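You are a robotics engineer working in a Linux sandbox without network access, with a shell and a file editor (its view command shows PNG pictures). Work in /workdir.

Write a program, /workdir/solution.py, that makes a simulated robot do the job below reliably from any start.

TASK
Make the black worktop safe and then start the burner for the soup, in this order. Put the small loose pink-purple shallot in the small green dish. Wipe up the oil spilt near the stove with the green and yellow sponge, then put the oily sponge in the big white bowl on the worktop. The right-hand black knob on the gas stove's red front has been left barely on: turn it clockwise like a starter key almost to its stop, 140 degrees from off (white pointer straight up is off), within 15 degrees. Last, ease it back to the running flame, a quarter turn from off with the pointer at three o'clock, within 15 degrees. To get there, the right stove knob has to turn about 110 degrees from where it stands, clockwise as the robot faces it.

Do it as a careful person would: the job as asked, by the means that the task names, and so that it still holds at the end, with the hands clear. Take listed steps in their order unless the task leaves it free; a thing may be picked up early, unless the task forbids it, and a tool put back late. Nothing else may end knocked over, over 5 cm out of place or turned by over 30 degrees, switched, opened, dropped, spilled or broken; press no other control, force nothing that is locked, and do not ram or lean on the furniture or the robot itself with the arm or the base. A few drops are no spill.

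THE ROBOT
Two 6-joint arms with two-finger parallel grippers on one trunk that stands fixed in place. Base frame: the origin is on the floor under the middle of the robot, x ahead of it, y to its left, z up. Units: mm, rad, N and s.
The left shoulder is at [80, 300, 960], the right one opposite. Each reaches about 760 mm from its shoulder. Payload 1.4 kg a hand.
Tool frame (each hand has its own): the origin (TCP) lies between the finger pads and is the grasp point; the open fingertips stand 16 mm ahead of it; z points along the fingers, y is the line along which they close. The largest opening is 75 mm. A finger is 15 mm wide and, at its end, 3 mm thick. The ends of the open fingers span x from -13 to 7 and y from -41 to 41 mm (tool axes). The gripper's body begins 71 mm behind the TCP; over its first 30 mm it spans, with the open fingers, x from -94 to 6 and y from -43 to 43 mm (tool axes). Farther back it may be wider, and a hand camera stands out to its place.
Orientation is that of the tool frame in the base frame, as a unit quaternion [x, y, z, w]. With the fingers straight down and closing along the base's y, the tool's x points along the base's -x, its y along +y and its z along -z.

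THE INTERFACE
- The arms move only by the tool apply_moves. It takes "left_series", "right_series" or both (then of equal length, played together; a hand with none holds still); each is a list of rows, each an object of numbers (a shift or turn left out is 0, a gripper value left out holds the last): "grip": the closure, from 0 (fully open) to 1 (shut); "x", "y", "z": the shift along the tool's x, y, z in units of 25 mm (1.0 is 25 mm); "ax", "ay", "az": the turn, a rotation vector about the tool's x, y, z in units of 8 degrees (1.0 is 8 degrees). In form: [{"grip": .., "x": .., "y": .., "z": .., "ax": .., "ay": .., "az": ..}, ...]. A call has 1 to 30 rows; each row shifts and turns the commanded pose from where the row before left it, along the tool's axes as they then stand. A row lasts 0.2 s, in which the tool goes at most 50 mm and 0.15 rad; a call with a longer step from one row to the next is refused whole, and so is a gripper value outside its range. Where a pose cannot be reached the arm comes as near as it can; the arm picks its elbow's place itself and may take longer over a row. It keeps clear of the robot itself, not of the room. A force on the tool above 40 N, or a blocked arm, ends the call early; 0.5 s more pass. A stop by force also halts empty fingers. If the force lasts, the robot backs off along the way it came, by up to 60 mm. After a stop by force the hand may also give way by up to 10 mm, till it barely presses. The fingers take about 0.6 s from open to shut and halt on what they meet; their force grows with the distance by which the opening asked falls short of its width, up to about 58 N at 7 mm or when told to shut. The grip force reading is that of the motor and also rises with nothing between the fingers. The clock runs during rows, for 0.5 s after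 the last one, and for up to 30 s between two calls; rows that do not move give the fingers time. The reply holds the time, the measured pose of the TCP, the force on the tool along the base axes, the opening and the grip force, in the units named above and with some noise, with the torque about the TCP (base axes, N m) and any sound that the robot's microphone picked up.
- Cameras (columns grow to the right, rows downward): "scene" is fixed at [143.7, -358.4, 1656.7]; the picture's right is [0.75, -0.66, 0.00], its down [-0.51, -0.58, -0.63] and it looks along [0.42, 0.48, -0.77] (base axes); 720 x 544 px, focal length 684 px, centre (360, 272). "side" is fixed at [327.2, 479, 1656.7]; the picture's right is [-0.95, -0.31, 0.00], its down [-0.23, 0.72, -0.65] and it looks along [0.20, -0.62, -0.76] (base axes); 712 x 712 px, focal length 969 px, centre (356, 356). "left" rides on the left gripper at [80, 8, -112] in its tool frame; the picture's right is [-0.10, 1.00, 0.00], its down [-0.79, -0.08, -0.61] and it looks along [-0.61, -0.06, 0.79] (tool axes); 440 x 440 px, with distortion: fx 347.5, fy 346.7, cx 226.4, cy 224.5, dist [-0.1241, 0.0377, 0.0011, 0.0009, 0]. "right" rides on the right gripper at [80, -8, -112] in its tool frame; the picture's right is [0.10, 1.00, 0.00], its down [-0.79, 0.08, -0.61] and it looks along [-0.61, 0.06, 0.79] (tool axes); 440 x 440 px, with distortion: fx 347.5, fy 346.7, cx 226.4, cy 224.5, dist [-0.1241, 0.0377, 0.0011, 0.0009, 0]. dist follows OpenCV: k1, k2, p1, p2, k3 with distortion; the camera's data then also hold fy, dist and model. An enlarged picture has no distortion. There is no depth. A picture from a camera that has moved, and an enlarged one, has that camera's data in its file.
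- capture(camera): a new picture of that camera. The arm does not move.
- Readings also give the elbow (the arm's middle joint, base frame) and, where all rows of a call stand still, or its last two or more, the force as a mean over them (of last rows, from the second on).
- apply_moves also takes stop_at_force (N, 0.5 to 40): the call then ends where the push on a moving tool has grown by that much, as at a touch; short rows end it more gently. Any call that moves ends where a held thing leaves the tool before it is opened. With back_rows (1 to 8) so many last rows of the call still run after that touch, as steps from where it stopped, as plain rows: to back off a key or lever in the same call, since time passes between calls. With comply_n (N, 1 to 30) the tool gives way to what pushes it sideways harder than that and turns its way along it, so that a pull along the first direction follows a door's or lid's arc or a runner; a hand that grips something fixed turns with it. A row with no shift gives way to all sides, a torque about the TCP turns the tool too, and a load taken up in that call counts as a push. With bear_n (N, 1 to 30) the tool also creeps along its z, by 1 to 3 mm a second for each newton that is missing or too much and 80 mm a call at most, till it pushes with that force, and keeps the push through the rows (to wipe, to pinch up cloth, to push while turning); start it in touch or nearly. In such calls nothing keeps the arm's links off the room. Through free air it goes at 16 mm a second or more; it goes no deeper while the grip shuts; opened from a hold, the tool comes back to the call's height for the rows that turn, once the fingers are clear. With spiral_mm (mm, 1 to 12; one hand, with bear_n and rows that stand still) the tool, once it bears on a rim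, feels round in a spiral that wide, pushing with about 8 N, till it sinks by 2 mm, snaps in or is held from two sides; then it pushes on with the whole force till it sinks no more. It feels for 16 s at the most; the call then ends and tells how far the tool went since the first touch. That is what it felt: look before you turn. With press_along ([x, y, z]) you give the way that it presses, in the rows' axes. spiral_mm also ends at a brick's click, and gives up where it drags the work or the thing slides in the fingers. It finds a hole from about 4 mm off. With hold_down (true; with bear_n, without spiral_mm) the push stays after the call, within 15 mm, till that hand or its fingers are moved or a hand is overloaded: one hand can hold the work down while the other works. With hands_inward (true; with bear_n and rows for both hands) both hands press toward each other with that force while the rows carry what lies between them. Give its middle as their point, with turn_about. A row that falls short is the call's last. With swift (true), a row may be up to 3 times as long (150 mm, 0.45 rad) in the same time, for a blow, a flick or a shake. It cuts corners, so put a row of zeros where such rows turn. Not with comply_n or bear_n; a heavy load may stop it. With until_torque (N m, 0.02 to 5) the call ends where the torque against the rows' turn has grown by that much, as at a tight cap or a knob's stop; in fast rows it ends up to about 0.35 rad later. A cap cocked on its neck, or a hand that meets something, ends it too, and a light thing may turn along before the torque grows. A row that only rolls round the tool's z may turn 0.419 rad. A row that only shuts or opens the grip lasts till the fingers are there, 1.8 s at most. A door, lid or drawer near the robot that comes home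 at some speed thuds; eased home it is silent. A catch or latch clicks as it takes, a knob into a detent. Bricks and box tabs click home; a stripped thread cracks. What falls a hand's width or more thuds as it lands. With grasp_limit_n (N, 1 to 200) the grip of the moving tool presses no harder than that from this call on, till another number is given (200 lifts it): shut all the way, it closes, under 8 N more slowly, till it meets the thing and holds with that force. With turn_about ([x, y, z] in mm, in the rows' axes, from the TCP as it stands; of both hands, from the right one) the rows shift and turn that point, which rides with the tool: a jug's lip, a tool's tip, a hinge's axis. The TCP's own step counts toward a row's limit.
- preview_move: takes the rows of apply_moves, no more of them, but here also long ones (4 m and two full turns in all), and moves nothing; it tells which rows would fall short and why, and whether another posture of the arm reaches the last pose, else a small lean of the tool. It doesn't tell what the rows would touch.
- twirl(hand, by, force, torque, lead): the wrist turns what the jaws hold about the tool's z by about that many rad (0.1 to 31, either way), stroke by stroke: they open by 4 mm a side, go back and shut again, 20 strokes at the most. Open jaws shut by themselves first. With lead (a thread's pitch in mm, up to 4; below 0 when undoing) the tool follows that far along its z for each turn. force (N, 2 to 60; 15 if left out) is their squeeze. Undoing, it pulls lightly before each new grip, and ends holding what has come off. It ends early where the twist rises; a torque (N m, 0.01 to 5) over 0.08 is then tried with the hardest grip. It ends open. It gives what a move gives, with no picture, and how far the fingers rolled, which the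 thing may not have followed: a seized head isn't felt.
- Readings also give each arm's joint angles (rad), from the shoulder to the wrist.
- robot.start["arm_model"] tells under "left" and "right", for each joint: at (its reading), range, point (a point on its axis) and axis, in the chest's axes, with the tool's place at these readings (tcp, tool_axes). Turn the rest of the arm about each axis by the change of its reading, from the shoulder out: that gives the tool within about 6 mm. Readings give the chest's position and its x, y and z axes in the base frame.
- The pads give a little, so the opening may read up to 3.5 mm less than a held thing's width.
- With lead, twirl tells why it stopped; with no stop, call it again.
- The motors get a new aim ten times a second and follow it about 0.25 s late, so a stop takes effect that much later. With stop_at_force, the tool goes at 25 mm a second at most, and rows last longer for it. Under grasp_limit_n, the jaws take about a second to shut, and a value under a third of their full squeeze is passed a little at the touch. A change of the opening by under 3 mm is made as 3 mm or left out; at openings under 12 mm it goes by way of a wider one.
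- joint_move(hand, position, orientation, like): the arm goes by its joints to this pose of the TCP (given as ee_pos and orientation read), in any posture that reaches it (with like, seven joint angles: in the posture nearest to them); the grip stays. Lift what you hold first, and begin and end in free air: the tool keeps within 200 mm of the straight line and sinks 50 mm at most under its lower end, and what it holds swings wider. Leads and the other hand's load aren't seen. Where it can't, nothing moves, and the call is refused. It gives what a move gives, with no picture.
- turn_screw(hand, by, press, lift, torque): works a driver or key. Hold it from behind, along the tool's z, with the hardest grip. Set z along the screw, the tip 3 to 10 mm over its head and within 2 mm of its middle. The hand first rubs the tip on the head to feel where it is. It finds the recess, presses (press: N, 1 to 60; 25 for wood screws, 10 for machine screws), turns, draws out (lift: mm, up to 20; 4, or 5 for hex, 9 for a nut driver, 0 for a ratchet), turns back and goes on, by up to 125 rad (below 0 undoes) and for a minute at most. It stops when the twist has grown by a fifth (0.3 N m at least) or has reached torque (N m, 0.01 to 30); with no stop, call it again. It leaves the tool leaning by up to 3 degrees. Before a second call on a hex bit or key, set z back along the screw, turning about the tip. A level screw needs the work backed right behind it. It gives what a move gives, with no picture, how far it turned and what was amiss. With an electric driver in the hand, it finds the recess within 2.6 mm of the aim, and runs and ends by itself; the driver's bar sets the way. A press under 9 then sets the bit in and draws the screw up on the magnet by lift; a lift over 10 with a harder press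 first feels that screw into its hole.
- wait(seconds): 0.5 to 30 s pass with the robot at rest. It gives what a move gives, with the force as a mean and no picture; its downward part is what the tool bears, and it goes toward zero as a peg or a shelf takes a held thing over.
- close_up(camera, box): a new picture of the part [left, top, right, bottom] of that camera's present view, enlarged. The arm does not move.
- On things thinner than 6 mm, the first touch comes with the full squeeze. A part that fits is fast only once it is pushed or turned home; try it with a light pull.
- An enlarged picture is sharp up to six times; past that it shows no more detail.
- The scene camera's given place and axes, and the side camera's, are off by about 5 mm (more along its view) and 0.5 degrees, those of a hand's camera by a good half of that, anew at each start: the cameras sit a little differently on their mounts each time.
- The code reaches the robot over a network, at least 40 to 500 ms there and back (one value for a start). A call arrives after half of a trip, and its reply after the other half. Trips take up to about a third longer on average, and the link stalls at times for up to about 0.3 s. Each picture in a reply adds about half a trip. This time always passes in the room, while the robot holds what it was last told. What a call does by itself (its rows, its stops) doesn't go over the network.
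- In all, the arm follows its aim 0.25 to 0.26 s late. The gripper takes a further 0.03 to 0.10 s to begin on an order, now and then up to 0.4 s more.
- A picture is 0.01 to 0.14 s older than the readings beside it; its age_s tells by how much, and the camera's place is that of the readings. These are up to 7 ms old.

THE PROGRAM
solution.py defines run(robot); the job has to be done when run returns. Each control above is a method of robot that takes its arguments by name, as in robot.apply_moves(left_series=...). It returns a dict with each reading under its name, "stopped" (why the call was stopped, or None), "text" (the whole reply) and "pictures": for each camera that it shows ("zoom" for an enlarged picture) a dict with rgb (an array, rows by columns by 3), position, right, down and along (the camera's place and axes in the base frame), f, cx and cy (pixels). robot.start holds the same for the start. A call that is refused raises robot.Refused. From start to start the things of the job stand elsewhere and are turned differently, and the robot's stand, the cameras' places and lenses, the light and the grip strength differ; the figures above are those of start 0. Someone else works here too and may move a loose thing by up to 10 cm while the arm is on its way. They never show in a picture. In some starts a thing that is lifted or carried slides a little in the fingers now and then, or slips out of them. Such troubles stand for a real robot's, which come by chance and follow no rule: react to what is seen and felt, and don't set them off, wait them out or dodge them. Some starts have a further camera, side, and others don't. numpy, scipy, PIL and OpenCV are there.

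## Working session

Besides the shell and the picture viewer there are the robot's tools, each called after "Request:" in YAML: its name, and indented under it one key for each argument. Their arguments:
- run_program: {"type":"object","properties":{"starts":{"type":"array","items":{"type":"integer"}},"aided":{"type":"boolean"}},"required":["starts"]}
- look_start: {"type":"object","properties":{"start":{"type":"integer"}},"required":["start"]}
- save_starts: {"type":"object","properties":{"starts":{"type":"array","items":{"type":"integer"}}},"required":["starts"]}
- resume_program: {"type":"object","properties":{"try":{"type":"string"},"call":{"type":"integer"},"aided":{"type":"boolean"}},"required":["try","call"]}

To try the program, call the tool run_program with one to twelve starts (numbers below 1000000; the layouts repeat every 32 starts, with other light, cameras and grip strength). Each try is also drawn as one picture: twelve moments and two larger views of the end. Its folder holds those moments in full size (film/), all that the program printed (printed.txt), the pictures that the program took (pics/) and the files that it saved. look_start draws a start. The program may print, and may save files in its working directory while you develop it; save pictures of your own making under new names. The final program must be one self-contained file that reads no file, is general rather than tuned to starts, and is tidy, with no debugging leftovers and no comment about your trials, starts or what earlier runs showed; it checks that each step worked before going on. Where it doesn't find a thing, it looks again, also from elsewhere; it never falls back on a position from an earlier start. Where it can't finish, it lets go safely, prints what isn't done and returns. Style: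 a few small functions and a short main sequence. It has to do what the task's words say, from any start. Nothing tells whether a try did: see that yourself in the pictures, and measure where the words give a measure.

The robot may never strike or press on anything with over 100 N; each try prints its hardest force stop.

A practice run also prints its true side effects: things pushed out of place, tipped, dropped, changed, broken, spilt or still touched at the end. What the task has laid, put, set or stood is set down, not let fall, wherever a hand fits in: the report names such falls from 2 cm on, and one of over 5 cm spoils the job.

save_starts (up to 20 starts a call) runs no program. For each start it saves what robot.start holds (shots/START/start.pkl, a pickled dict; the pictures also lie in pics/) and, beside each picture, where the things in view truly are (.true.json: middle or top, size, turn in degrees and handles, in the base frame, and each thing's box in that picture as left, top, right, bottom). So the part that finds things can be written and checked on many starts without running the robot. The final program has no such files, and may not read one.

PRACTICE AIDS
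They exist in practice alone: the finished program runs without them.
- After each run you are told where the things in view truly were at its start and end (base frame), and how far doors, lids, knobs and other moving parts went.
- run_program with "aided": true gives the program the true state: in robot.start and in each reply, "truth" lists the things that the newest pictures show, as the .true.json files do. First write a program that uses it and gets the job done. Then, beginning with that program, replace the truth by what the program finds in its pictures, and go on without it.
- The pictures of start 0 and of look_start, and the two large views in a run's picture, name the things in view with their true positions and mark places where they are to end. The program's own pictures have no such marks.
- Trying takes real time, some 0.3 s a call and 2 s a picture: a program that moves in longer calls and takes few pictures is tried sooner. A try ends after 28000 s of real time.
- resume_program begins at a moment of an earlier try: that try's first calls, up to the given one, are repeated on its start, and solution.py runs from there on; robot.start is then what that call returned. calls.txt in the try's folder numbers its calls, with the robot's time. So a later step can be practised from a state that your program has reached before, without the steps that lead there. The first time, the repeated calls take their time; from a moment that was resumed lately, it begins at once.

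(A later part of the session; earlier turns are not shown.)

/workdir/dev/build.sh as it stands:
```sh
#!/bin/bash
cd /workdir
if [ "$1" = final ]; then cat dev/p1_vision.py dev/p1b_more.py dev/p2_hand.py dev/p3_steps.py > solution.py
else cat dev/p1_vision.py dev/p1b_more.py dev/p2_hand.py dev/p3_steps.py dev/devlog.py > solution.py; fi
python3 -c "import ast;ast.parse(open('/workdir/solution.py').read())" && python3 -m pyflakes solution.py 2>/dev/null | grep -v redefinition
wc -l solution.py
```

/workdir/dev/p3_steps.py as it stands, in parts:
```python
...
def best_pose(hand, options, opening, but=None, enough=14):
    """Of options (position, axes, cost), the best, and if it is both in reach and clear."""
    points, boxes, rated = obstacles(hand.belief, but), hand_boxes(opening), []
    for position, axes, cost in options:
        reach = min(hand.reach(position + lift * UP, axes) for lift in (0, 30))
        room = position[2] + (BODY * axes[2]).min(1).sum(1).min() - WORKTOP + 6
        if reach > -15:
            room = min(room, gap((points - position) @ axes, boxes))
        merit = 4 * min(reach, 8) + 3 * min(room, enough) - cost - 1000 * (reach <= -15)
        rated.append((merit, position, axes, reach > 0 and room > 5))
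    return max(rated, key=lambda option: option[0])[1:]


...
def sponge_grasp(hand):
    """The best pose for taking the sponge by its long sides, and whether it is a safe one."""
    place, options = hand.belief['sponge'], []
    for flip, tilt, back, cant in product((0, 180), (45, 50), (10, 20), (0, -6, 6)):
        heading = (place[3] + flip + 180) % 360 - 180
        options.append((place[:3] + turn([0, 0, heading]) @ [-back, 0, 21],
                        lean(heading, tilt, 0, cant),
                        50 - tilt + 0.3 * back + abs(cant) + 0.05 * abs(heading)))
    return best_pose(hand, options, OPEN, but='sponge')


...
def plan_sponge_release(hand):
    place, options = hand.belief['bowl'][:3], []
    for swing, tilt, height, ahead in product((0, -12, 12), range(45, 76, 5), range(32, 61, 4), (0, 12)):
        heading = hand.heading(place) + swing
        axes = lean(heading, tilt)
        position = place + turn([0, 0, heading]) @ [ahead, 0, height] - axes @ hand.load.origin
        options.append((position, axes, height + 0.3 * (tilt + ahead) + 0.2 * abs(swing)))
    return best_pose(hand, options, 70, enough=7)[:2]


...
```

```bash
cd /workdir && cat dev/p1_vision.py
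```

```text
"""Shallot into the dish, oil wiped up, sponge into the bowl, burner started.

Lengths are in mm, angles in degrees, places in the base frame.  The arms read their own
poses a few degrees wrong, so a Kalman filter follows those errors together with the places
of the things that the hand cameras see, and the hands steer by the filtered values.
"""
from collections import namedtuple
from itertools import product
from types import SimpleNamespace

import cv2
import numpy as np
from scipy.linalg import block_diag
from scipy.ndimage import distance_transform_edt, map_coordinates
from scipy.optimize import least_squares
from scipy.spatial.transform import Rotation

WORKTOP = 820.0
OPEN = 75.0
UP = np.array([0.0, 0.0, 1.0])


class Trouble(Exception):
    """A step has gone wrong."""


# ---------------------------------------------------------------- geometry

def turn(vector):
    return Rotation.from_rotvec(np.radians(vector)).as_matrix()


def turn_between(start, end):
    """The rotation vector, in the axes of start, that takes it to end."""
    return np.degrees(Rotation.from_matrix(start.T @ end).as_rotvec())


def lean(heading, tilt, roll=0.0, cant=0.0):
    """Tool axes with the fingers tilted from straight down toward a compass heading."""
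    return (turn([0, 0, heading]) @ turn([cant, 0, 0]) @ turn([0, 180 - tilt, 0])
            @ turn([0, 0, roll]))


def rings(profile, count=32):
    """Points on a body of revolution about z, from its (radius, height) pairs."""
    a = np.linspace(0, 2 * np.pi, count, endpoint=False)
    return np.vstack([np.c_[r * np.cos(a), r * np.sin(a), np.full(count, z)] for r, z in profile])


def block(length, width, radius, heights):
    """Points on an upright block with rounded corners."""
    bends = rings([(radius, z) for z in heights], 24) @ turn([0, 0, 7.5])
    return bends + np.sign(bends) * [length / 2 - radius, width / 2 - radius, 0]


def corners(box):
    return np.array(list(product(*np.transpose(box))))


def outside(points, polygon):
    """How far 2D points lie outside the convex hull of a polygon (negative inside)."""
    hull = polygon[cv2.convexHull(polygon.astype(np.float32), returnPoints=False)[:, 0]]
    normals = (np.roll(hull, -1, 0) - hull)[:, ::-1] * [1, -1]
    normals /= np.linalg.norm(normals, axis=1, keepdims=True) + 1e-9
    return (points @ normals.T - (hull * normals).sum(1)).max(1)


def fingers(opening):
    """Corner points of the two fingers, in the tool frame."""
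    h = opening / 2
    one = np.array([[7, h, 16], [7, h + 3, 16], [-7, h, 15], [-7, h + 3, 15],
                    [7, h, -62], [7, h + 27, -62], [-62, h, -62], [-62, h + 27, -62]])
    return [one, one * [1, -1, 1]]


# ---------------------------------------------------------------- pictures

class View:
    """A hand camera's picture, undistorted and white-balanced, and where it was taken."""

    def __init__(self, side, picture, position, axes, opening, mount):
        self.side, self.tool = side, (position, axes)
        self.lens = np.array([[picture['f'], 0, picture['cx']],
                              [0, picture['fy'], picture['cy']], [0, 0, 1]])
        self.eye = (picture['position'] - position) @ axes + mount
        self.eye_axes = axes.T @ np.c_[picture['right'], picture['down'], picture['along']]
        rgb = cv2.undistort(picture['rgb'], self.lens, np.array(picture['dist'], float))
        self.shape = rgb.shape[:2]
        body = corners([[-94, -70, -80], [8, 70, -64]])
        self.blind = np.any([self.fill(self.pixels(part), 4) for part in fingers(opening) + [body]], 0)
        self.blind[:3] = self.blind[-3:] = self.blind[:, :3] = self.blind[:, -3:] = True
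        grey = np.median(rgb[self.fill(self.pixels(body), 0)], 0) + 1
        self.rgb = cv2.GaussianBlur((rgb * (grey.mean() / grey)).astype(np.float32), (0, 0), 0.8)

    def pixels(self, points):
        """Where points of the tool frame lie in the picture."""
        seen = (points - self.eye) @ self.eye_axes
        return seen[..., :2] / np.maximum(seen[..., 2:], 5.0) * self.lens.diagonal()[:2] + self.lens[:2, 2]

    def placed(self, error):
        """The tool's true position and axes, given the error of its reading."""
        return self.tool[0] + error[3:6], turn(error[:3]) @ self.tool[1]

    def project(self, points, error):
        position, axes = self.placed(error)
        return self.pixels((points - position) @ axes)

    def eye_at(self, error):
        position, axes = self.placed(error)
        return position + axes @ self.eye

    def rays(self, pixels, error):
        """The directions in which pixels look, at a length of 1 along the camera's axis."""
        to_base = self.placed(error)[1] @ self.eye_axes @ np.linalg.inv(self.lens)
        return np.insert(pixels, 2, 1, axis=-1) @ to_base.T

    def on_level(self, pixel, height, error):
        """The point at this height that a pixel shows."""
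        origin, direction = self.eye_at(error), self.rays(pixel, error)
        return origin + direction * (height - origin[2]) / min(direction[2], -1e-3)

    def fill(self, pixels, grow):
        mask = np.zeros(self.shape, np.uint8)
        hull = cv2.convexHull(np.clip(np.round(pixels), -9999, 9999).astype(np.int32))
        cv2.fillConvexPoly(mask, hull, 1)
        return widen(mask, grow)


def widen(mask, by):
    disc = cv2.getStructuringElement(cv2.MORPH_ELLIPSE, (2 * by + 1, 2 * by + 1))
    return cv2.dilate(mask.astype(np.uint8), disc) > 0


def find_mount(view):
    """How far the camera sits off its given place, from the open fingers' outline."""
    z, t = np.linspace(-22, 12, 14), np.linspace(3, 50, 16)
    edges = [np.c_[0.73 * z - 16.9, 0 * z + 37.5, z],
             np.c_[0 * t + 6.5, 40.1 + 0.043 * t + 0.0046 * t * t, 16 - t],
             np.array([[6.5, y, 13.5] for y in (38.2, 39.0, 39.8)])]
    edges += [edge * [1, -1, 1] for edge in edges]
    along = np.vstack([np.gradient(view.pixels(edge), axis=0) for edge in edges])
    along /= np.linalg.norm(along, axis=1, keepdims=True)
    slopes = np.gradient(cv2.GaussianBlur(np.log(view.rgb.mean(2) + 10), (0, 0), 0.9))
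    best = np.zeros(3)
    for step, count in ((1.0, 9), (0.3, 3)):
        offsets = best + step * np.array(list(product(range(-count, count + 1), repeat=3)))
        where = view.pixels(np.vstack(edges) - offsets[:, None]).T[::-1]
        down, right = (map_coordinates(slope, where, order=1).T for slope in slopes)
        contrast = np.sqrt(abs(down * along[:, 0] - right * along[:, 1])).sum(1)
        best = offsets[np.argmax(contrast - 0.02 * (offsets ** 2).sum(1))]
    return best


def strong(score, floor):
    """Where a colour score stands out, with the border at half of its local peak."""
    return score > np.maximum(floor, 0.5 * cv2.dilate(score, np.ones((7, 7))))


def closed(mask, size):
    return cv2.morphologyEx(mask.astype(np.uint8), cv2.MORPH_CLOSE, np.ones((size, size))) > 0


def blobs(mask, least):
    """The connected parts of a mask that have this many pixels, the largest first."""
    _, labels, stats, _ = cv2.connectedComponentsWithStats(mask.astype(np.uint8))
    areas = stats[1:, cv2.CC_STAT_AREA]
    return [labels == i + 1 for i in np.argsort(-areas) if areas[i] >= least]


def pixels_of(mask):
    return np.argwhere(mask)[:, ::-1].astype(float)


def border_of(mask, hidden):
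    """Up to 150 points on the border of a mask, but none where the view is cut off."""
    lines = cv2.findContours(mask.astype(np.uint8), cv2.RETR_EXTERNAL, cv2.CHAIN_APPROX_NONE)[0]
    points = np.vstack([line[:, 0] for line in lines])
    points = points[~widen(hidden, 2)[points[:, 1], points[:, 0]]]
    return points[::len(points) // 150 + 1].astype(float)


def pink(rgb):
    r, g, b = cv2.split(rgb)
    return strong(r - g, np.maximum(22, 0.15 * r)) & (abs(g - b) < 0.7 * (r - g))


def green(rgb):
    r, g, b = cv2.split(rgb)
    return strong(g - r, np.maximum(9, 0.12 * g)) & (g > b)


def yellow(rgb):
    r, g, b = cv2.split(rgb)
    return strong(np.minimum(r, g) - b, np.maximum(32, 0.2 * g)) & (r < 1.35 * g) & (g < 1.2 * r)


def white(rgb):
    return strong(rgb.min(2) - 40, 35) & (rgb.max(2) < 1.3 * rgb.min(2))


# ---------------------------------------------------------------- things on the worktop

# A thing's outline points (origin under its middle), its colours, the turns from which to
# start fitting it, and by how many mm its true outline may differ from the points.
Shape = namedtuple('Shape', 'points colours turns slack')
SHAPES = {
    'shallot': Shape(rings([(15 * np.cos(a), 13 + 13 * np.sin(a))
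                            for a in np.linspace(-1.4, 1.4, 11)], 20), [pink], [0], 1.5),
    'sponge': Shape(np.vstack([block(96, 66, 8, (1, 30)), block(93, 63, 7, (32,))]),
                    [green, yellow], range(0, 180, 30), 0.6),
    'dish': Shape(rings([(38, 22), (37, 19), (16, 1)]), [green], [0], 0.8),
    'bowl': Shape(rings([(89, 85), (78, 62.5), (67, 40), (33, 2)], 48), [white], [0], 2.0),
    'garlic': Shape(rings([(30, 2), (44, 20), (44, 42), (28, 66), (14, 80)]), [white], [0], 8.0),
}


def posed(name, place):
    """A thing's outline points at a place (x, y, z, turn)."""
    shape = SHAPES[name]
    return shape.points @ turn([0, 0, place[3] if len(shape.turns) > 1 else 0]).T + place[:3]


def coloured(view, name):
    """The pixels that have one of a thing's colours."""
    return np.any([colour(view.rgb) for colour in SHAPES[name].colours], 0)


def judge(view, mask, hidden, pixels):
    """What share of an outline is in view, and how well a mask fills it and ends there."""
    inside = view.fill(pixels, 0)
    whole = cv2.contourArea(cv2.convexHull(pixels.astype(np.float32)))
    seen = inside & ~hidden
    inner = seen & widen(~inside, 5) & ~widen(~inside, 1)
    outer = widen(inside, 6) & ~widen(inside, 2) & ~hidden
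    if min(inner.sum(), outer.sum()) < 30:
        return 0.0, 0.0
    return seen.sum() / whole, min(mask[seen].mean(), mask[inner].mean()) - mask[outer].mean()


def fit_outline(view, name, border, place, error):
    """Shift and turn a thing on the worktop till its outline lies on the border points."""
    def misfit(v):
        return outside(border, view.project(posed(name, place + np.insert(v, 2, 0)), error))
    change = np.zeros(3)
    for scale in (8, 2):
        change = least_squares(lambda v: np.r_[misfit(v), v / 100], change, loss='cauchy',
                               f_scale=scale, max_nfev=15).x
    return place + np.insert(change, 2, 0)


def best_fit(view, name, trials, hidden, error, share, match):
    """The best (place, border) from trials of (blob, first place) that is good enough."""
    best = None
    for blob, first in trials:
        border = border_of(blob, hidden)
        if len(border) >= 20:
            place = fit_outline(view, name, border, first, error)
            pixels = view.project(posed(name, place), error)
            in_view, score = judge(view, blob, hidden, pixels)
            if in_view > share and score > match:
                near = abs(outside(border, pixels)) < 4 + 0.05 * np.ptp(pixels, axis=0).max()
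                best, match = (place, border[near]), score
    return best


def locate(view, name, known, hidden, error):
    """A thing's (place, border), by its colours: where it was, or else in clear view anywhere."""
    shape, found, trials = SHAPES[name], None, []
    colours = [colour(view.rgb) for colour in shape.colours]
    parts = blobs(closed(np.any(colours, 0), 7) & ~hidden, 100)
    if known is not None:
        there = view.fill(view.project(posed(name, known), error), 0)
        found = best_fit(view, name, [(blob, known) for blob in parts if (blob & there).sum() > 50],
                         hidden, error, 0.45, 0.65)
    for blob in [] if found else parts:
        middle = view.on_level(pixels_of(blob).mean(0), WORKTOP + shape.points[:, 2].mean(), error)
        first = np.r_[middle[:2], WORKTOP, 0]
        size = view.fill(view.project(posed(name, first), error), 0).sum()
        if (440 < first[0] < 900 and abs(first[1]) < 500 and 0.5 < blob.sum() / (size + 1) < 2.5
                and min(colour[blob].mean() for colour in colours) > 0.03):
            trials += [(blob, first + [0, 0, 0, angle]) for angle in shape.turns]
    return found or best_fit(view, name, trials, hidden, error, 0.8, 0.8 - 0.04 * shape.slack)


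def edges_near(view, pixels, hidden, reach):
    """Points near an outline where it gets darker outward, and how many of 60 are in view."""
    hull = cv2.convexHull(pixels.astype(np.float32))[:, 0]
    hull = np.vstack([hull, hull[:1]])
    run = np.r_[0, np.cumsum(np.linalg.norm(np.diff(hull, axis=0), axis=1))]
    ring = np.transpose([np.interp(np.arange(60) * run[-1] / 60, run, side) for side in hull.T])
    outward = (ring - ring.mean(0)) / np.linalg.norm(ring - ring.mean(0), axis=1, keepdims=True)
    lines = ring[:, None] + np.arange(-reach - 1, reach + 2)[:, None] * outward[:, None]
    light = np.where(hidden, np.nan, np.log(view.rgb.mean(2) + 30))
    light = cv2.remap(light, lines.astype(np.float32), None, cv2.INTER_LINEAR, borderValue=np.nan)
    steps = np.nan_to_num(light[:, :-2] - light[:, 2:])
    shown = ~np.isnan(light[:, reach - 2:reach + 5]).any(1)
    return lines[np.arange(60), steps.argmax(1) + 1][shown & (steps.max(1) > 0.05)], shown.sum()


def trace(view, name, known, hidden, error):
    """The same by its edges, for a white thing that may stand before other pale things."""
    def outline(place):
        return view.project(posed(name, place), error)
    points, pale = SHAPES[name].points - 50 * UP, white(view.rgb) & ~hidden
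    grid = np.mgrid[520:900:15, -400:200:15, WORKTOP + 50:WORKTOP + 51].reshape(3, -1).T
    inner, outer = (map_coordinates(pale * 1.0, view.project(
        grid[:, None] + scale * points[::3], error).T[::-1], order=0).mean(0) for scale in (0.8, 1.4))
    trials = [(grid[i] - 50 * UP, 45) for i in np.argsort(0.8 * outer - inner)[:3] if inner[i] > 0.55]
    for place, least in ([] if known is None else [(known[:3], 30)]) + trials:
        for reach in (12, 8, 4, 3):
            border, shown = edges_near(view, outline(place), hidden, reach)
            if len(border) < 0.6 * least:
                break
            place = place + least_squares(lambda v: np.r_[outside(border, outline(place + v)), v / 30],
                                          np.zeros(3), loss='cauchy', f_scale=2, max_nfev=8).x
        else:
            border = border[abs(outside(border, outline(place))) < 2.5]
            inside = view.fill(outline(place), 0) & ~hidden
            if (shown >= least and len(border) > 0.75 * shown and pale[inside].mean() > 0.75
                    and abs(place[2] - WORKTOP) < 40):
                return fit_outline(view, name, border, np.r_[place[:2], WORKTOP, 0], error), border
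    return None


class Belief:
    """Kalman filter over the hands' pose errors (turn, shift) and the places of things."""

    SPREAD = np.array([3.5, 3.5, 3.5, 6.0, 6.0, 6.0])

    def __init__(self):
        self.mean, self.cov, self.slots = np.zeros(0), np.zeros((0, 0)), {}
        self.tools, self.taken = {}, set()
        for side in ('left', 'right'):
            self.guess(side, np.zeros(6), self.SPREAD)

    def __contains__(self, name):
        return name in self.slots

    def __getitem__(self, name):
        return self.mean[self.slots[name]] if name in self else None

    def forget(self, name):
        self.slots.pop(name, None)

    def guess(self, name, value, spread):
        """Forget all about a thing but a rough place."""
        self.slots[name] = len(self.mean) + np.arange(len(value))
        self.mean = np.r_[self.mean, value]
        self.cov = block_diag(self.cov, np.diag(np.square(spread)))

    def drift(self, view):
        """Let a hand's pose error grow less certain with the change of its posture."""
        (position, axes), slot = self.tools.get(view.side, view.tool), self.slots[view.side]
        way = np.linalg.norm(view.tool[0] - position)
        angle = np.linalg.norm(turn_between(axes, view.tool[1]))
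        change = np.repeat([0.15 + 0.002 * way + 0.015 * angle, 0.3 + 0.012 * way + 0.04 * angle], 3)
        kept = np.ones(len(self.mean))
        kept[slot] = np.exp(-0.5 * (change / self.SPREAD) ** 2)
        self.mean, self.cov = self.mean * kept, self.cov * np.outer(kept, kept)
        self.cov[slot, slot] += (1 - kept[slot] ** 2) * self.SPREAD ** 2
        self.tools[view.side] = view.tool

    def update(self, side, name, misfit, start, limit=np.inf):
        """Take in a measurement, misfit(error, place), unless it is too surprising."""
        slot = np.r_[self.slots[side], self.slots[name]]
        mean, cov = self.mean[slot], self.cov[np.ix_(slot, slot)]
        root = np.linalg.cholesky(cov)

        def residuals(v):
            state = mean + root @ v
            return np.r_[misfit(state[:6], state[6:]), v]
        fit = least_squares(residuals, np.linalg.solve(root, np.r_[mean[:6], start] - mean),
                            max_nfev=30)
        if 2 * fit.cost - np.sum(misfit(mean[:6], start) ** 2) > limit:
            return False
        gain = self.cov[:, slot] @ np.linalg.inv(cov)
        narrowed = root @ np.linalg.inv(fit.jac.T @ fit.jac) @ root.T
        self.mean += gain @ root @ fit.x
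        self.cov += gain @ (narrowed - cov) @ gain.T
        return True

    def observe(self, side, name, misfit, start, spread):
        """Take in a sighting; a thing that has been moved starts afresh."""
        if name not in self or not self.update(side, name, misfit, start, limit=25):
            self.guess(name, start, spread)
            self.update(side, name, misfit, start)


def outline_misfit(view, border, points, slack, error):
    """Outline errors as about a dozen independent measurements that outliers cannot sway."""
    noise = 0.5 + slack * view.lens[0, 0] / np.linalg.norm(points[0] - view.eye_at(error))
    misfit = (outside(border, view.project(points, error)) + 0.5) / noise
    return np.sign(misfit) * np.sqrt(np.log1p(misfit ** 2 / 4) * 48 / len(misfit))


def sight(belief, view, name, hidden):
    """Update the belief with one thing in a view.  Returns whether it was seen."""
    known, error = belief[name], belief[view.side]
    if name == 'bowl' and view.eye_at(error)[2] < WORKTOP + 140:
        return False
    found = (trace if name == 'bowl' else locate)(view, name, known, hidden, error)
    if found is None:
        if known is not None:
            pixels = view.project(posed(name, known), error)
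            there, mask = view.fill(pixels, 0) & ~hidden, coloured(view, name)
            if judge(view, mask, hidden, pixels)[0] > 0.6 and mask[there].mean() < 0.35:
                belief.forget(name)
        return False
    place, border = found
    if known is not None:
        place[3] = known[3] + (place[3] - known[3] + 90) % 180 - 90

    def misfit(error, where):
        return outline_misfit(view, border, posed(name, where), SHAPES[name].slack, error)
    belief.observe(view.side, name, misfit, place, (60, 60, 0.3, 30))
    return True


def sight_all(belief, view):
    """Update the belief with the things not taken off the worktop.  Returns those seen."""
    def covered_by(name):
        return name in belief and view.fill(view.project(posed(name, belief[name]), belief[view.side]), 3)
    seen, hidden = [], view.blind
    for name in SHAPES:
        if name in belief.taken:
            hidden = hidden | widen(coloured(view, name), 3)
        elif sight(belief, view, name, hidden | (name == 'sponge' and covered_by('dish'))):
            seen.append(name)
        hidden = hidden | covered_by(name)
    return seen
```

```bash
cd /workdir && cat dev/p1b_more.py dev/devlog.py && cat dev/mock.py
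```

```text
# ---------------------------------------------------------------- the knob

KNOB = np.vstack([rings([(21, -3), (21, 0)], 48), block(40, 12, 3, (0, 14))])
STRIPE = np.array([[5.2, 0, 15], [19, 0, 15]])


def on_panel(points, place):
    """Points of the knob at a place (x, y, z of its disc's face, pointer's angle from off)."""
    return points[:, ::-1] * [-1, 1, 1] @ turn([place[3], 0, 0]).T + place[:3]


def stripe_in(view, region):
    """The two ends of the largest white streak in a region, or None."""
    light = view.rgb.min(2) * region
    found = blobs(light > (light.max() + np.median(light[region])) / 2, 12) if region.any() else []
    if not found:
        return None
    points = pixels_of(found[0])
    middle = points.mean(0)
    spread, axes = np.linalg.eigh(np.cov(points.T))
    along = (points - middle) @ axes[:, 1]
    return middle + np.outer([along.min(), along.max()], axes[:, 1]) if spread[1] > 4 * spread[0] else None


def knobs_in(view):
    """Each black knob on a red front, as (mask, ends of its stripe, inner end first)."""
    r, g, b = cv2.split(view.rgb)
    red = strong(r - g, np.maximum(8, 0.08 * r)) & (g < b + 0.4 * (r - g)) & ~view.blind
    knobs = []
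    for front in blobs(red, 1500):
        inside = view.fill(pixels_of(front), 0) & ~view.blind
        black = inside & ~red & (r < 1.15 * np.median(r[front]))
        for blob in blobs(widen(~widen(~closed(black, 3), 3), 3), 300):
            whole = view.fill(pixels_of(blob), 0)
            stripe = stripe_in(view, ~widen(~whole, 1))
            if stripe is not None and blob.sum() > 0.7 * whole.sum():
                order = np.argsort(np.linalg.norm(stripe - pixels_of(whole).mean(0), axis=1))
                knobs.append((whole, stripe[order]))
    return knobs


def sight_knob(belief, view):
    """Update the belief with the right-most knob in a view.  Returns whether one was seen."""
    error, known, seen = belief[view.side], belief['knob'], []
    for mask, stripe in knobs_in(view):
        distance = 21 * view.lens[0, 0] / np.sqrt(mask.sum() / np.pi)
        middle = view.eye_at(error) + distance * view.rays(pixels_of(mask).mean(0), error)
        place, border = np.r_[middle, pointer_angle(view, stripe, error)], border_of(mask, view.blind)
        if len(border) < 30:
            continue

        def misfit(error, where, border=border, stripe=stripe):
            ends = view.project(on_panel(STRIPE, where), error) - stripe
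            return np.r_[outline_misfit(view, border, on_panel(KNOB, where), 0.4, error),
                         ends.ravel() / 1.5]
        fit = least_squares(lambda where: misfit(error, where), place, max_nfev=30)
        if fit.cost < 15 and (known is None or np.linalg.norm(fit.x[:3] - known[:3]) < 60):
            seen.append((fit.x, misfit))
    if seen:
        place, misfit = min(seen, key=lambda found: found[0][1])
        belief.observe(view.side, 'knob', misfit, place, (60, 60, 60, 30))
    return bool(seen)


def pointer_angle(view, stripe, error):
    """The pointer's angle, clockwise from straight up, from the ends of its stripe."""
    inner, outer = (ray / ray[0] for ray in view.rays(stripe, error))
    return np.degrees(np.arctan2(inner[1] - outer[1], outer[2] - inner[2]))


# ---------------------------------------------------------------- the oil

CELLS = np.mgrid[440:760:2, -300:240:2, WORKTOP:WORKTOP + 1].transpose(1, 2, 3, 0)[:, :, 0]


def oil_map(view, things, error):
    """How much yellower than its surroundings each cell of the worktop is; nan if unseen."""
    hidden = view.blind | widen(coloured(view, 'sponge'), 4)
    for name, points in things.items():
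        if name == 'sponge':
            points = points * [1, 1, -1] + 2 * WORKTOP * UP
        hidden = hidden | view.fill(view.project(points, error), 8)
    r, g, b = cv2.split(cv2.GaussianBlur(view.rgb, (0, 0), 1.2))
    score = np.minimum(r, g) - b
    score[widen(hidden | (view.rgb.max(2) > 130), 4)] = np.nan
    where = view.project(CELLS, error).astype(np.float32)
    score = cv2.remap(score, where, None, cv2.INTER_LINEAR, borderValue=np.nan)
    nearest = distance_transform_edt(np.isnan(score), return_indices=True)[1]
    levels = np.clip(np.nan_to_num(score[tuple(nearest)]) * 5 + 100, 0, 255).astype(np.uint8)
    return score - (cv2.medianBlur(levels, 61) - 100.0) / 5


# ================================================================ DEV ONLY
import pickle as _pickle, traceback as _tb, os as _os, sys as _sys
np.set_printoptions(suppress=True, precision=1, linewidth=220)
_LOG = open('log.txt', 'w'); _VIEWS = []; _STATE = {'truth': {}, 'calls': 0}
def log(*a):
    _LOG.write(' '.join(map(str, a)) + '\n'); _LOG.flush()
class _Robot:
    def __init__(s, r):
        s._r = r; s.start = r.start; s.Refused = r.Refused; s._note(r.start)
    def _note(s, rep):
        for t in rep.get('truth') or []:
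            if t['name'] == 'spatula': continue
            old = _STATE['truth'].get(t['name'])
            if old is not None and 'centre' in t and np.linalg.norm(np.subtract(old['centre'], t['centre'])) > (2.5 if t['name'] not in ('sponge', 'shallot') else 1.5):
                log('      TRUTH', t['name'], np.array(t['centre']).astype(int))
            if old is not None and abs(old.get('now', 0) - t.get('now', 0)) > 0.9:
                log('      TRUTH', t['name'], 'now', t['now'])
            _STATE['truth'][t['name']] = t
    def __getattr__(s, n):
        f = getattr(s._r, n)
        def g(**k):
            rep = f(**k); _STATE['calls'] += 1
            if 'time' in rep:
                h = 'left' if 'left_series' in k or k.get('hand') == 'left' else 'right'
                opts = {a: np.round(b, 2).tolist() for a, b in k.items() if 'series' not in a and a != 'hand'}
                extra = [l for l in rep['text'].split('\n') if not l.startswith(('left_', 'right_', 'chest', 'time', 'left joints', 'right joints'))]
                log(f"  #{_STATE['calls']} t={rep['time']} {h[0]} n={len(k.get(h + '_series', []))} {opts or ''} p={rep[h + '_ee_pos']} F={rep[h + '_ft_force']} T={rep[h + '_wrist_torque']} w={rep[h + '_grip_width']} g={rep[h + '_finger_force']}", rep['stopped'] or '', ' | '.join(extra)[:300])
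            elif n != 'capture' or k['camera'] in ('scene', 'side'):
                log(f"  #{_STATE['calls']} {n} {k}")
            s._note(rep)
            return rep
        return g
_NAMES = {'sponge': 'sponge', 'dish': 'sauce dish', 'shallot': 'shallot', 'bowl': 'noodle bowl', 'garlic': 'bag of garlic'}
_view_in = Hand.view_in
def _dev_view_in(self, rep):
    v = _view_in(self, rep); v.n = len(_VIEWS)
    if rep is not self.robot.start:
        _VIEWS.append(dict(side=self.side, pic=rep['pictures'][self.side], tool=v.tool, opening=self.opening, mount=self.mount, error=self.error.copy(),
                       truth=dict(_STATE['truth']), call=_STATE['calls'], places={n: self.belief[n] for n in self.belief.slots}))
    return v
Hand.view_in = _dev_view_in
_sight_all = sight_all
def sight_all(belief, v):
    seen = _sight_all(belief, v); T = _STATE['truth']; e = belief[v.side]
    log(f'    view {v.n} {v.side[0]}', e, ' '.join(f"{n[:3]}{'*' if n in seen else ''}{(belief[n][[0,1,3]] if n=='sponge' else belief[n][:2]).astype(int)}" + (f"d{np.round(belief[n][:2] - T[_NAMES[n]]['centre'][:2]).astype(int)}" if _NAMES[n] in T else '') for n in _NAMES if n in belief))
    _VIEWS[v.n].update(after=e.copy(), seen=seen, places_after={n: belief[n] for n in belief.slots}, taken=set(belief.taken), blind=np.packbits(v.blind))
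    o = np.clip(v.rgb[..., ::-1] * 1.3, 0, 255).astype(np.uint8).copy(); o[v.blind] = o[v.blind] // 4 * 3
    for n in SHAPES:
        if n in belief:
            cv2.polylines(o, [cv2.convexHull(np.round(np.clip(v.project(posed(n, belief[n]), e), -9999, 9999)).astype(np.int32))], True, (255, 255, 0) if n in seen else (0, 0, 255))
    cv2.imwrite(f'v{v.n:03d}.jpg', o)
    return seen
def _trace(name):
    f = globals()[name]
    def g(*a, **k):
        log('>', name, *[np.round(x, 1) if isinstance(x, np.ndarray) else x for x in a[1:] if isinstance(x, (str, int, float)) or (isinstance(x, np.ndarray) and x.shape == (3,))])
        r = f(*a, **k)
        if name in ('lies_in', 'read_pointer'): log('<', name, r)
        return r
    g.__name__ = name; globals()[name] = g
for _n in 'look_at find close_in take let_go lies_in straighten_sponge take_sponge find_oil wipe take_knob turn_knob read_pointer leave_knob recover stand_down put_shallot_in_dish wipe_up_oil put_sponge_in_bowl start_burner'.split(): _trace(_n)
_best_pose = best_pose
def best_pose(hand, options, opening, but=None, enough=14):
    p, R, ok = _best_pose(hand, options, opening, but, enough)
    if _sys._getframe(1).f_code.co_name != 'look_at' or not ok:
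        log('    best', p, 'head %.0f tilt %.0f' % (np.degrees(np.arctan2(R[1, 2], R[0, 2])), np.degrees(np.arccos(-R[2, 2]))), 'reach %.0f gap %.0f' % (hand.reach(p, R), min(999, gap((obstacles(hand.belief, but) - p) @ R, hand_boxes(opening)))), ok)
    return p, R, ok
_oil_map = oil_map
def oil_map(v, th, e):
    m = _oil_map(v, th, e)
    o = cv2.applyColorMap(np.clip(np.nan_to_num(m) * 20 + 60, 0, 255).astype(np.uint8), cv2.COLORMAP_JET); o[np.isnan(m)] = 0
    cv2.imwrite(f'oil{v.n:03d}.png', o[::-1, ::-1]); _VIEWS[v.n].update(things=th)
    log('    oil cells', int((np.nan_to_num(m) > 2.5).sum()))
    return m
_sight_knob = sight_knob
def sight_knob(belief, v):
    r = _sight_knob(belief, v); K = _STATE['truth'].get('right stove knob')
    log(f'    view {v.n} knob', r, belief[v.side], belief['knob'], belief['knob'] - np.r_[K['centre'], K['now']] if K and 'knob' in belief else '')
    cv2.imwrite(f'v{v.n:03d}.jpg', np.clip(v.rgb[..., ::-1] * 1.3, 0, 255).astype(np.uint8))
    return r
_print = print
def print(*a):
    _print(*a); log('!!', *a)
_run = run
def run(robot):
    try:
        _run(_Robot(robot))
    except Exception:
        log(_tb.format_exc()); print(_tb.format_exc()[-600:])
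    _pickle.dump(_VIEWS, open('views.pkl', 'wb'))
"""Crude offline stand-in for the robot: python3 dev/mock.py START [slip=N] [move=name]"""
import sys,os,runpy,copy,time,numpy as np,cv2
sys.path.insert(0,'/workdir/dev'); import geo
from scipy.spatial.transform import Rotation as Ro
os.makedirs('/tmp/mock',exist_ok=True); os.chdir('/tmp/mock')
G=runpy.run_path('/workdir/solution.py'); posed,turn,rings,SH=G['posed'],G['turn'],G['rings'],G['SHAPES']
NM={'sponge':'sponge','dish':'sauce dish','shallot':'shallot','bowl':'noodle bowl','garlic':'bag of garlic'}
class Robot:
    class Refused(Exception): pass
    def __init__(s,n,opt):
        s.opt=opt; st=geo.start(n); T=geo.truth(n); s.T=T; s.t=0; s.calls=0; s.pics=0
        s.P={h:np.array(st[h+'_ee_pos'],float) for h in ('left','right')}; s.R={h:Ro.from_quat(st[h+'_orientation']).as_matrix() for h in s.P}; s.w={h:75. for h in s.P}
        s.cam={h:((st['pictures'][h]['position']-s.P[h])@s.R[h], s.R[h].T@np.c_[tuple(st['pictures'][h][k] for k in ('right','down','along'))], st['pictures'][h]) for h in s.P}
        s.o={}
        for k,v in NM.items():
            if v not in T: continue
            yaw=0
            if k=='sponge':
                c=np.array(T[v]['corners'])[:,:2]; e=max((c[1]-c[0],c[2]-c[1]),key=np.linalg.norm); yaw=np.degrees(np.arctan2(e[1],e[0]))
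            s.o[k]=[np.r_[T[v]['centre'][:2],820.],turn([0,0,yaw])]
        s.K=np.r_[np.array(T['right stove knob']['centre'])+[1.5,0,0],30.]
        g=np.mgrid[-45:46:3,-45:46:3].reshape(2,-1).T; g=g[np.linalg.norm(g,axis=1)<45]; s.oil=np.c_[g+s.K[:2]+[-48,-190],np.full(len(g),820.)]; s.n0=len(g)
        s.held=None; s.knob=False; s.carry=0
        s.start=dict(st); s.start['pictures']={h:s.render(h) for h in s.P}
    def pts(s,k): return (SH[k].points*([1,.7,1] if s.held and s.held[0]==k=='sponge' else 1))@s.o[k][1].T+s.o[k][0]
    def render(s,h):
        e,A,pic=s.cam[h]; p=dict(pic); p['position']=s.P[h]+s.R[h]@e; W=s.R[h]@A; p['right'],p['down'],p['along']=W.T; p['dist']=[0]*5
        im=np.full((440,440,3),45,np.uint8)
        def poly(P,c):
            if ((P-p['position'])@p['along']).min()<8: return
            cv2.fillConvexPoly(im,cv2.convexHull(np.clip(geo.project(p,P)*8,-9e4,9e4).astype(np.int32)),c,cv2.LINE_AA,3)
        for q in s.oil: poly(q+np.array([[2,2,0],[2,-2,0],[-2,2,0],[-2,-2,0]]),(50,51,44))
        poly(s.K[:3]+np.array([[10,y,z] for y in(-100,150) for z in(-38,30)]),(110,40,50)); poly(G['on_panel'](G['KNOB'],s.K),(30,30,30))
        poly(G['on_panel'](np.array([[x,y,15] for x in(5.2,19) for y in(-1,1)]),s.K),(240,240,240))
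        col=dict(shallot=(190,110,120),sponge=(40,100,55),dish=(60,160,80),bowl=(220,220,220),garlic=(200,195,200))
        for k in sorted(s.o,key=lambda k:-np.linalg.norm(s.o[k][0]-p['position'])+(80 if s.o[k][0][2]>822 else 0)):
            if k=='sponge': poly(s.pts(k),(220,200,70)); poly(s.pts(k)[24:],col[k])
            else: poly(s.pts(k),col[k])
        for f in G['fingers'](s.w[h])+[np.array([[x,y,z] for x in(-94,8) for y in(-70,70) for z in(-66,-80)])]: poly(f@s.R[h].T+s.P[h],(60,60,60))
        p['rgb']=im; return p
    def capture(s,camera): s.pics+=1; return {'pictures':{camera:s.render(camera)}}
    def drop(s):
        k=s.held[0]; s.held=None; o=s.o[k]; z0=o[0][2]; o[0][2]=820; o[1]=turn([0,0,np.degrees(np.arctan2(o[1][1,0],o[1][0,0]))])
        for v,r,z in (('dish',30,825),('bowl',70,843)):
            if np.linalg.norm(o[0][:2]-s.o[v][0][:2])<r: o[0][2]=z; print('  mock:',k,'in',v,'off',(o[0]-s.o[v][0])[:2].round())
        print('  mock: drop',k,'fall %.0f'%(z0-o[0][2]))
    def apply_moves(s,left_series=None,right_series=None,**k):
        h='left' if left_series else 'right'; rows=left_series or right_series; stop=None; s.calls+=1; assert 1<=len(rows)<=30
        for r in rows:
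            d=np.array([r.get(a,0) for a in 'xyz'])*25; a=np.array([r.get('a'+a,0) for a in 'xyz'])*8; assert np.linalg.norm(d)<=50 and np.linalg.norm(a)<=8.59
            R0=s.R[h]; s.P[h]=s.P[h]+R0@d; s.R[h]=R0@turn(a); s.t+=.2; spin=R0@a
            if 'bear_n' in k and s.held: s.P[h][2]-=s.o['sponge'][0][2]-820
            if 'grip' in r:
                assert 0<=r['grip']<=1; s.w[h]=75*(1-r['grip'])
                if r['grip']==1:
                    for n,w in (('shallot',27),('sponge',33)):
                        if np.linalg.norm(s.o[n][0]+[0,0,15]-s.P[h])<w: s.w[h]=w; s.held=(n,(s.o[n][0]-s.P[h])@s.R[h],s.R[h].T@s.o[n][1])
                    if np.linalg.norm(s.K[:3]-s.P[h])<30: s.w[h]=42; s.knob=True
                else:
                    s.knob=False
                    if s.held and h=='right': s.drop()
            if s.knob: s.K[3]+=spin[0]; s.top=max(getattr(s,'top',0),s.K[3])
            if h=='right' and not s.held and s.P[h][2]<866 and s.w[h]<50 and np.linalg.norm(s.o['sponge'][0][:2]-s.P[h][:2])<25: s.o['sponge'][1]=turn([0,0,spin[2]])@s.o['sponge'][1]
            if s.held and h=='right':
                n,o,A=s.held; s.o[n]=[s.P[h]+s.R[h]@o,s.R[h]@A]; s.carry+=1
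                if n=='sponge' and s.o[n][0][2]<823:
                    L=abs((s.oil-s.o[n][0])@s.o[n][1]); s.oil=s.oil[(L[:,0]>46)|(L[:,1]>31)]
                if str(s.carry) in s.opt.get('slip','').split(','): s.drop(); s.w[h]=0; stop='the held thing left the tool'; break
            m=s.opt.get('move')
            if m and h=='right' and np.linalg.norm(s.o[m][0]-s.P[h])<float(s.opt.get('at',130)): s.o[m][0]=s.o[m][0]+[float(s.opt.get('dx',30)),float(s.opt.get('dy',60)),0]; s.opt.pop('move'); print('  mock: moved',m)
        rep={'time':round(s.t,1),'stopped':stop,'text':''}
        for h in s.P: rep.update({h+'_ee_pos':s.P[h].round(1).tolist(),h+'_orientation':Ro.from_matrix(s.R[h]).as_quat(),h+'_ft_force':[0,0,0],h+'_wrist_torque':0,h+'_grip_width':s.w[h],h+'_finger_force':0})
        return rep
opt=dict(a.split('=') for a in sys.argv[2:])
for n in sys.argv[1].split(','):
    r=Robot(int(n),dict(opt)); t=time.time(); G['run'](r)
    print(n,'calls',r.calls,'pics',r.pics,'t %.0f cpu %.0f'%(r.t,time.time()-t),'oil',len(r.oil),'knob %.0f %.0f'%(getattr(r,'top',0),r.K[3]))
```

```bash
cd /workdir && python3 - <<'E'
import re
p='dev/p3_steps.py'; s=open(p).read()
s=s.replace("""    for swing, tilt, height, ahead in product((0, -12, 12), range(45, 76, 5), range(32, 61, 4), (0, 12)):""",
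"""    for swing, tilt, height, ahead in product((0, -12, 12), range(50, 71, 5), range(32, 63, 5),
                                              range(-14, 15, 7)):""")
s=s.replace("options.append((position, axes, height + 0.3 * (tilt + ahead) + 0.2 * abs(swing)))\n    return best_pose(hand, options, 70, enough=7)[:2]",
"options.append((position, axes, height + 0.3 * (tilt + abs(ahead)) + 0.2 * abs(swing)))\n    return best_pose(hand, options, 70, enough=6)[:2]")
s=s.replace("merit = 4 * min(reach, 8) + 3 * min(room, enough)","merit = 4 * min(reach, enough / 2) + 3 * min(room, enough)")
s=s.replace("for flip, tilt, back, cant in product((0, 180), (45, 50), (10, 20), (0, -6, 6)):","for flip, tilt, back, cant in product((0, 180), (45, 50), (10, 20), (0, -6, 6)):")
s=s.replace("50 - tilt + 0.3 * back + abs(cant)","50 - tilt - 0.3 * back + abs(cant)")
s=s.replace("@ [-back, 0, 21],","@ [-back, 0, 23],")
open(p,'w').write(s)
E
dev/build.sh; for s in 0 2 3 30; do (python3 dev/mock.py $s 2>&1 | tail -6) ; done; grep -n "best" /tmp/mock/log.txt | tail -3
```

```text
1200 solution.py
  mock: shallot in dish off [1. 0.]
  mock: drop shallot fall 8
  mock: sponge in bowl off [1. 1.]
  mock: drop sponge fall 24
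0 calls 62 pics 32 t 112 cpu 7 oil 0 knob 138 92
  mock: shallot in dish off [6. 4.]
  mock: drop shallot fall 10
  mock: sponge in bowl off [-16.   1.]
  mock: drop sponge fall 10
2 calls 63 pics 32 t 115 cpu 6 oil 0 knob 138 89
  mock: shallot in dish off [ 6. -1.]
  mock: drop shallot fall 9
  mock: sponge in bowl off [-20.  -7.]
  mock: drop sponge fall 10
3 calls 62 pics 32 t 110 cpu 6 oil 0 knob 138 90
  mock: shallot in dish off [ 3. -0.]
  mock: drop shallot fall 8
  mock: sponge in bowl off [10. -0.]
  mock: drop sponge fall 15
30 calls 63 pics 32 t 113 cpu 6 oil 0 knob 139 92
62:    best [ 543.6 -303.8  843. ] head 49 tilt 45 reach 51 gap 13 True
73:    best [546.6  -6.3 843.2] head 15 tilt 45 reach 75 gap 71 True
96:    best [ 710.6 -102.3  878.1] head 17 tilt 55 reach 14 gap 6 True
```

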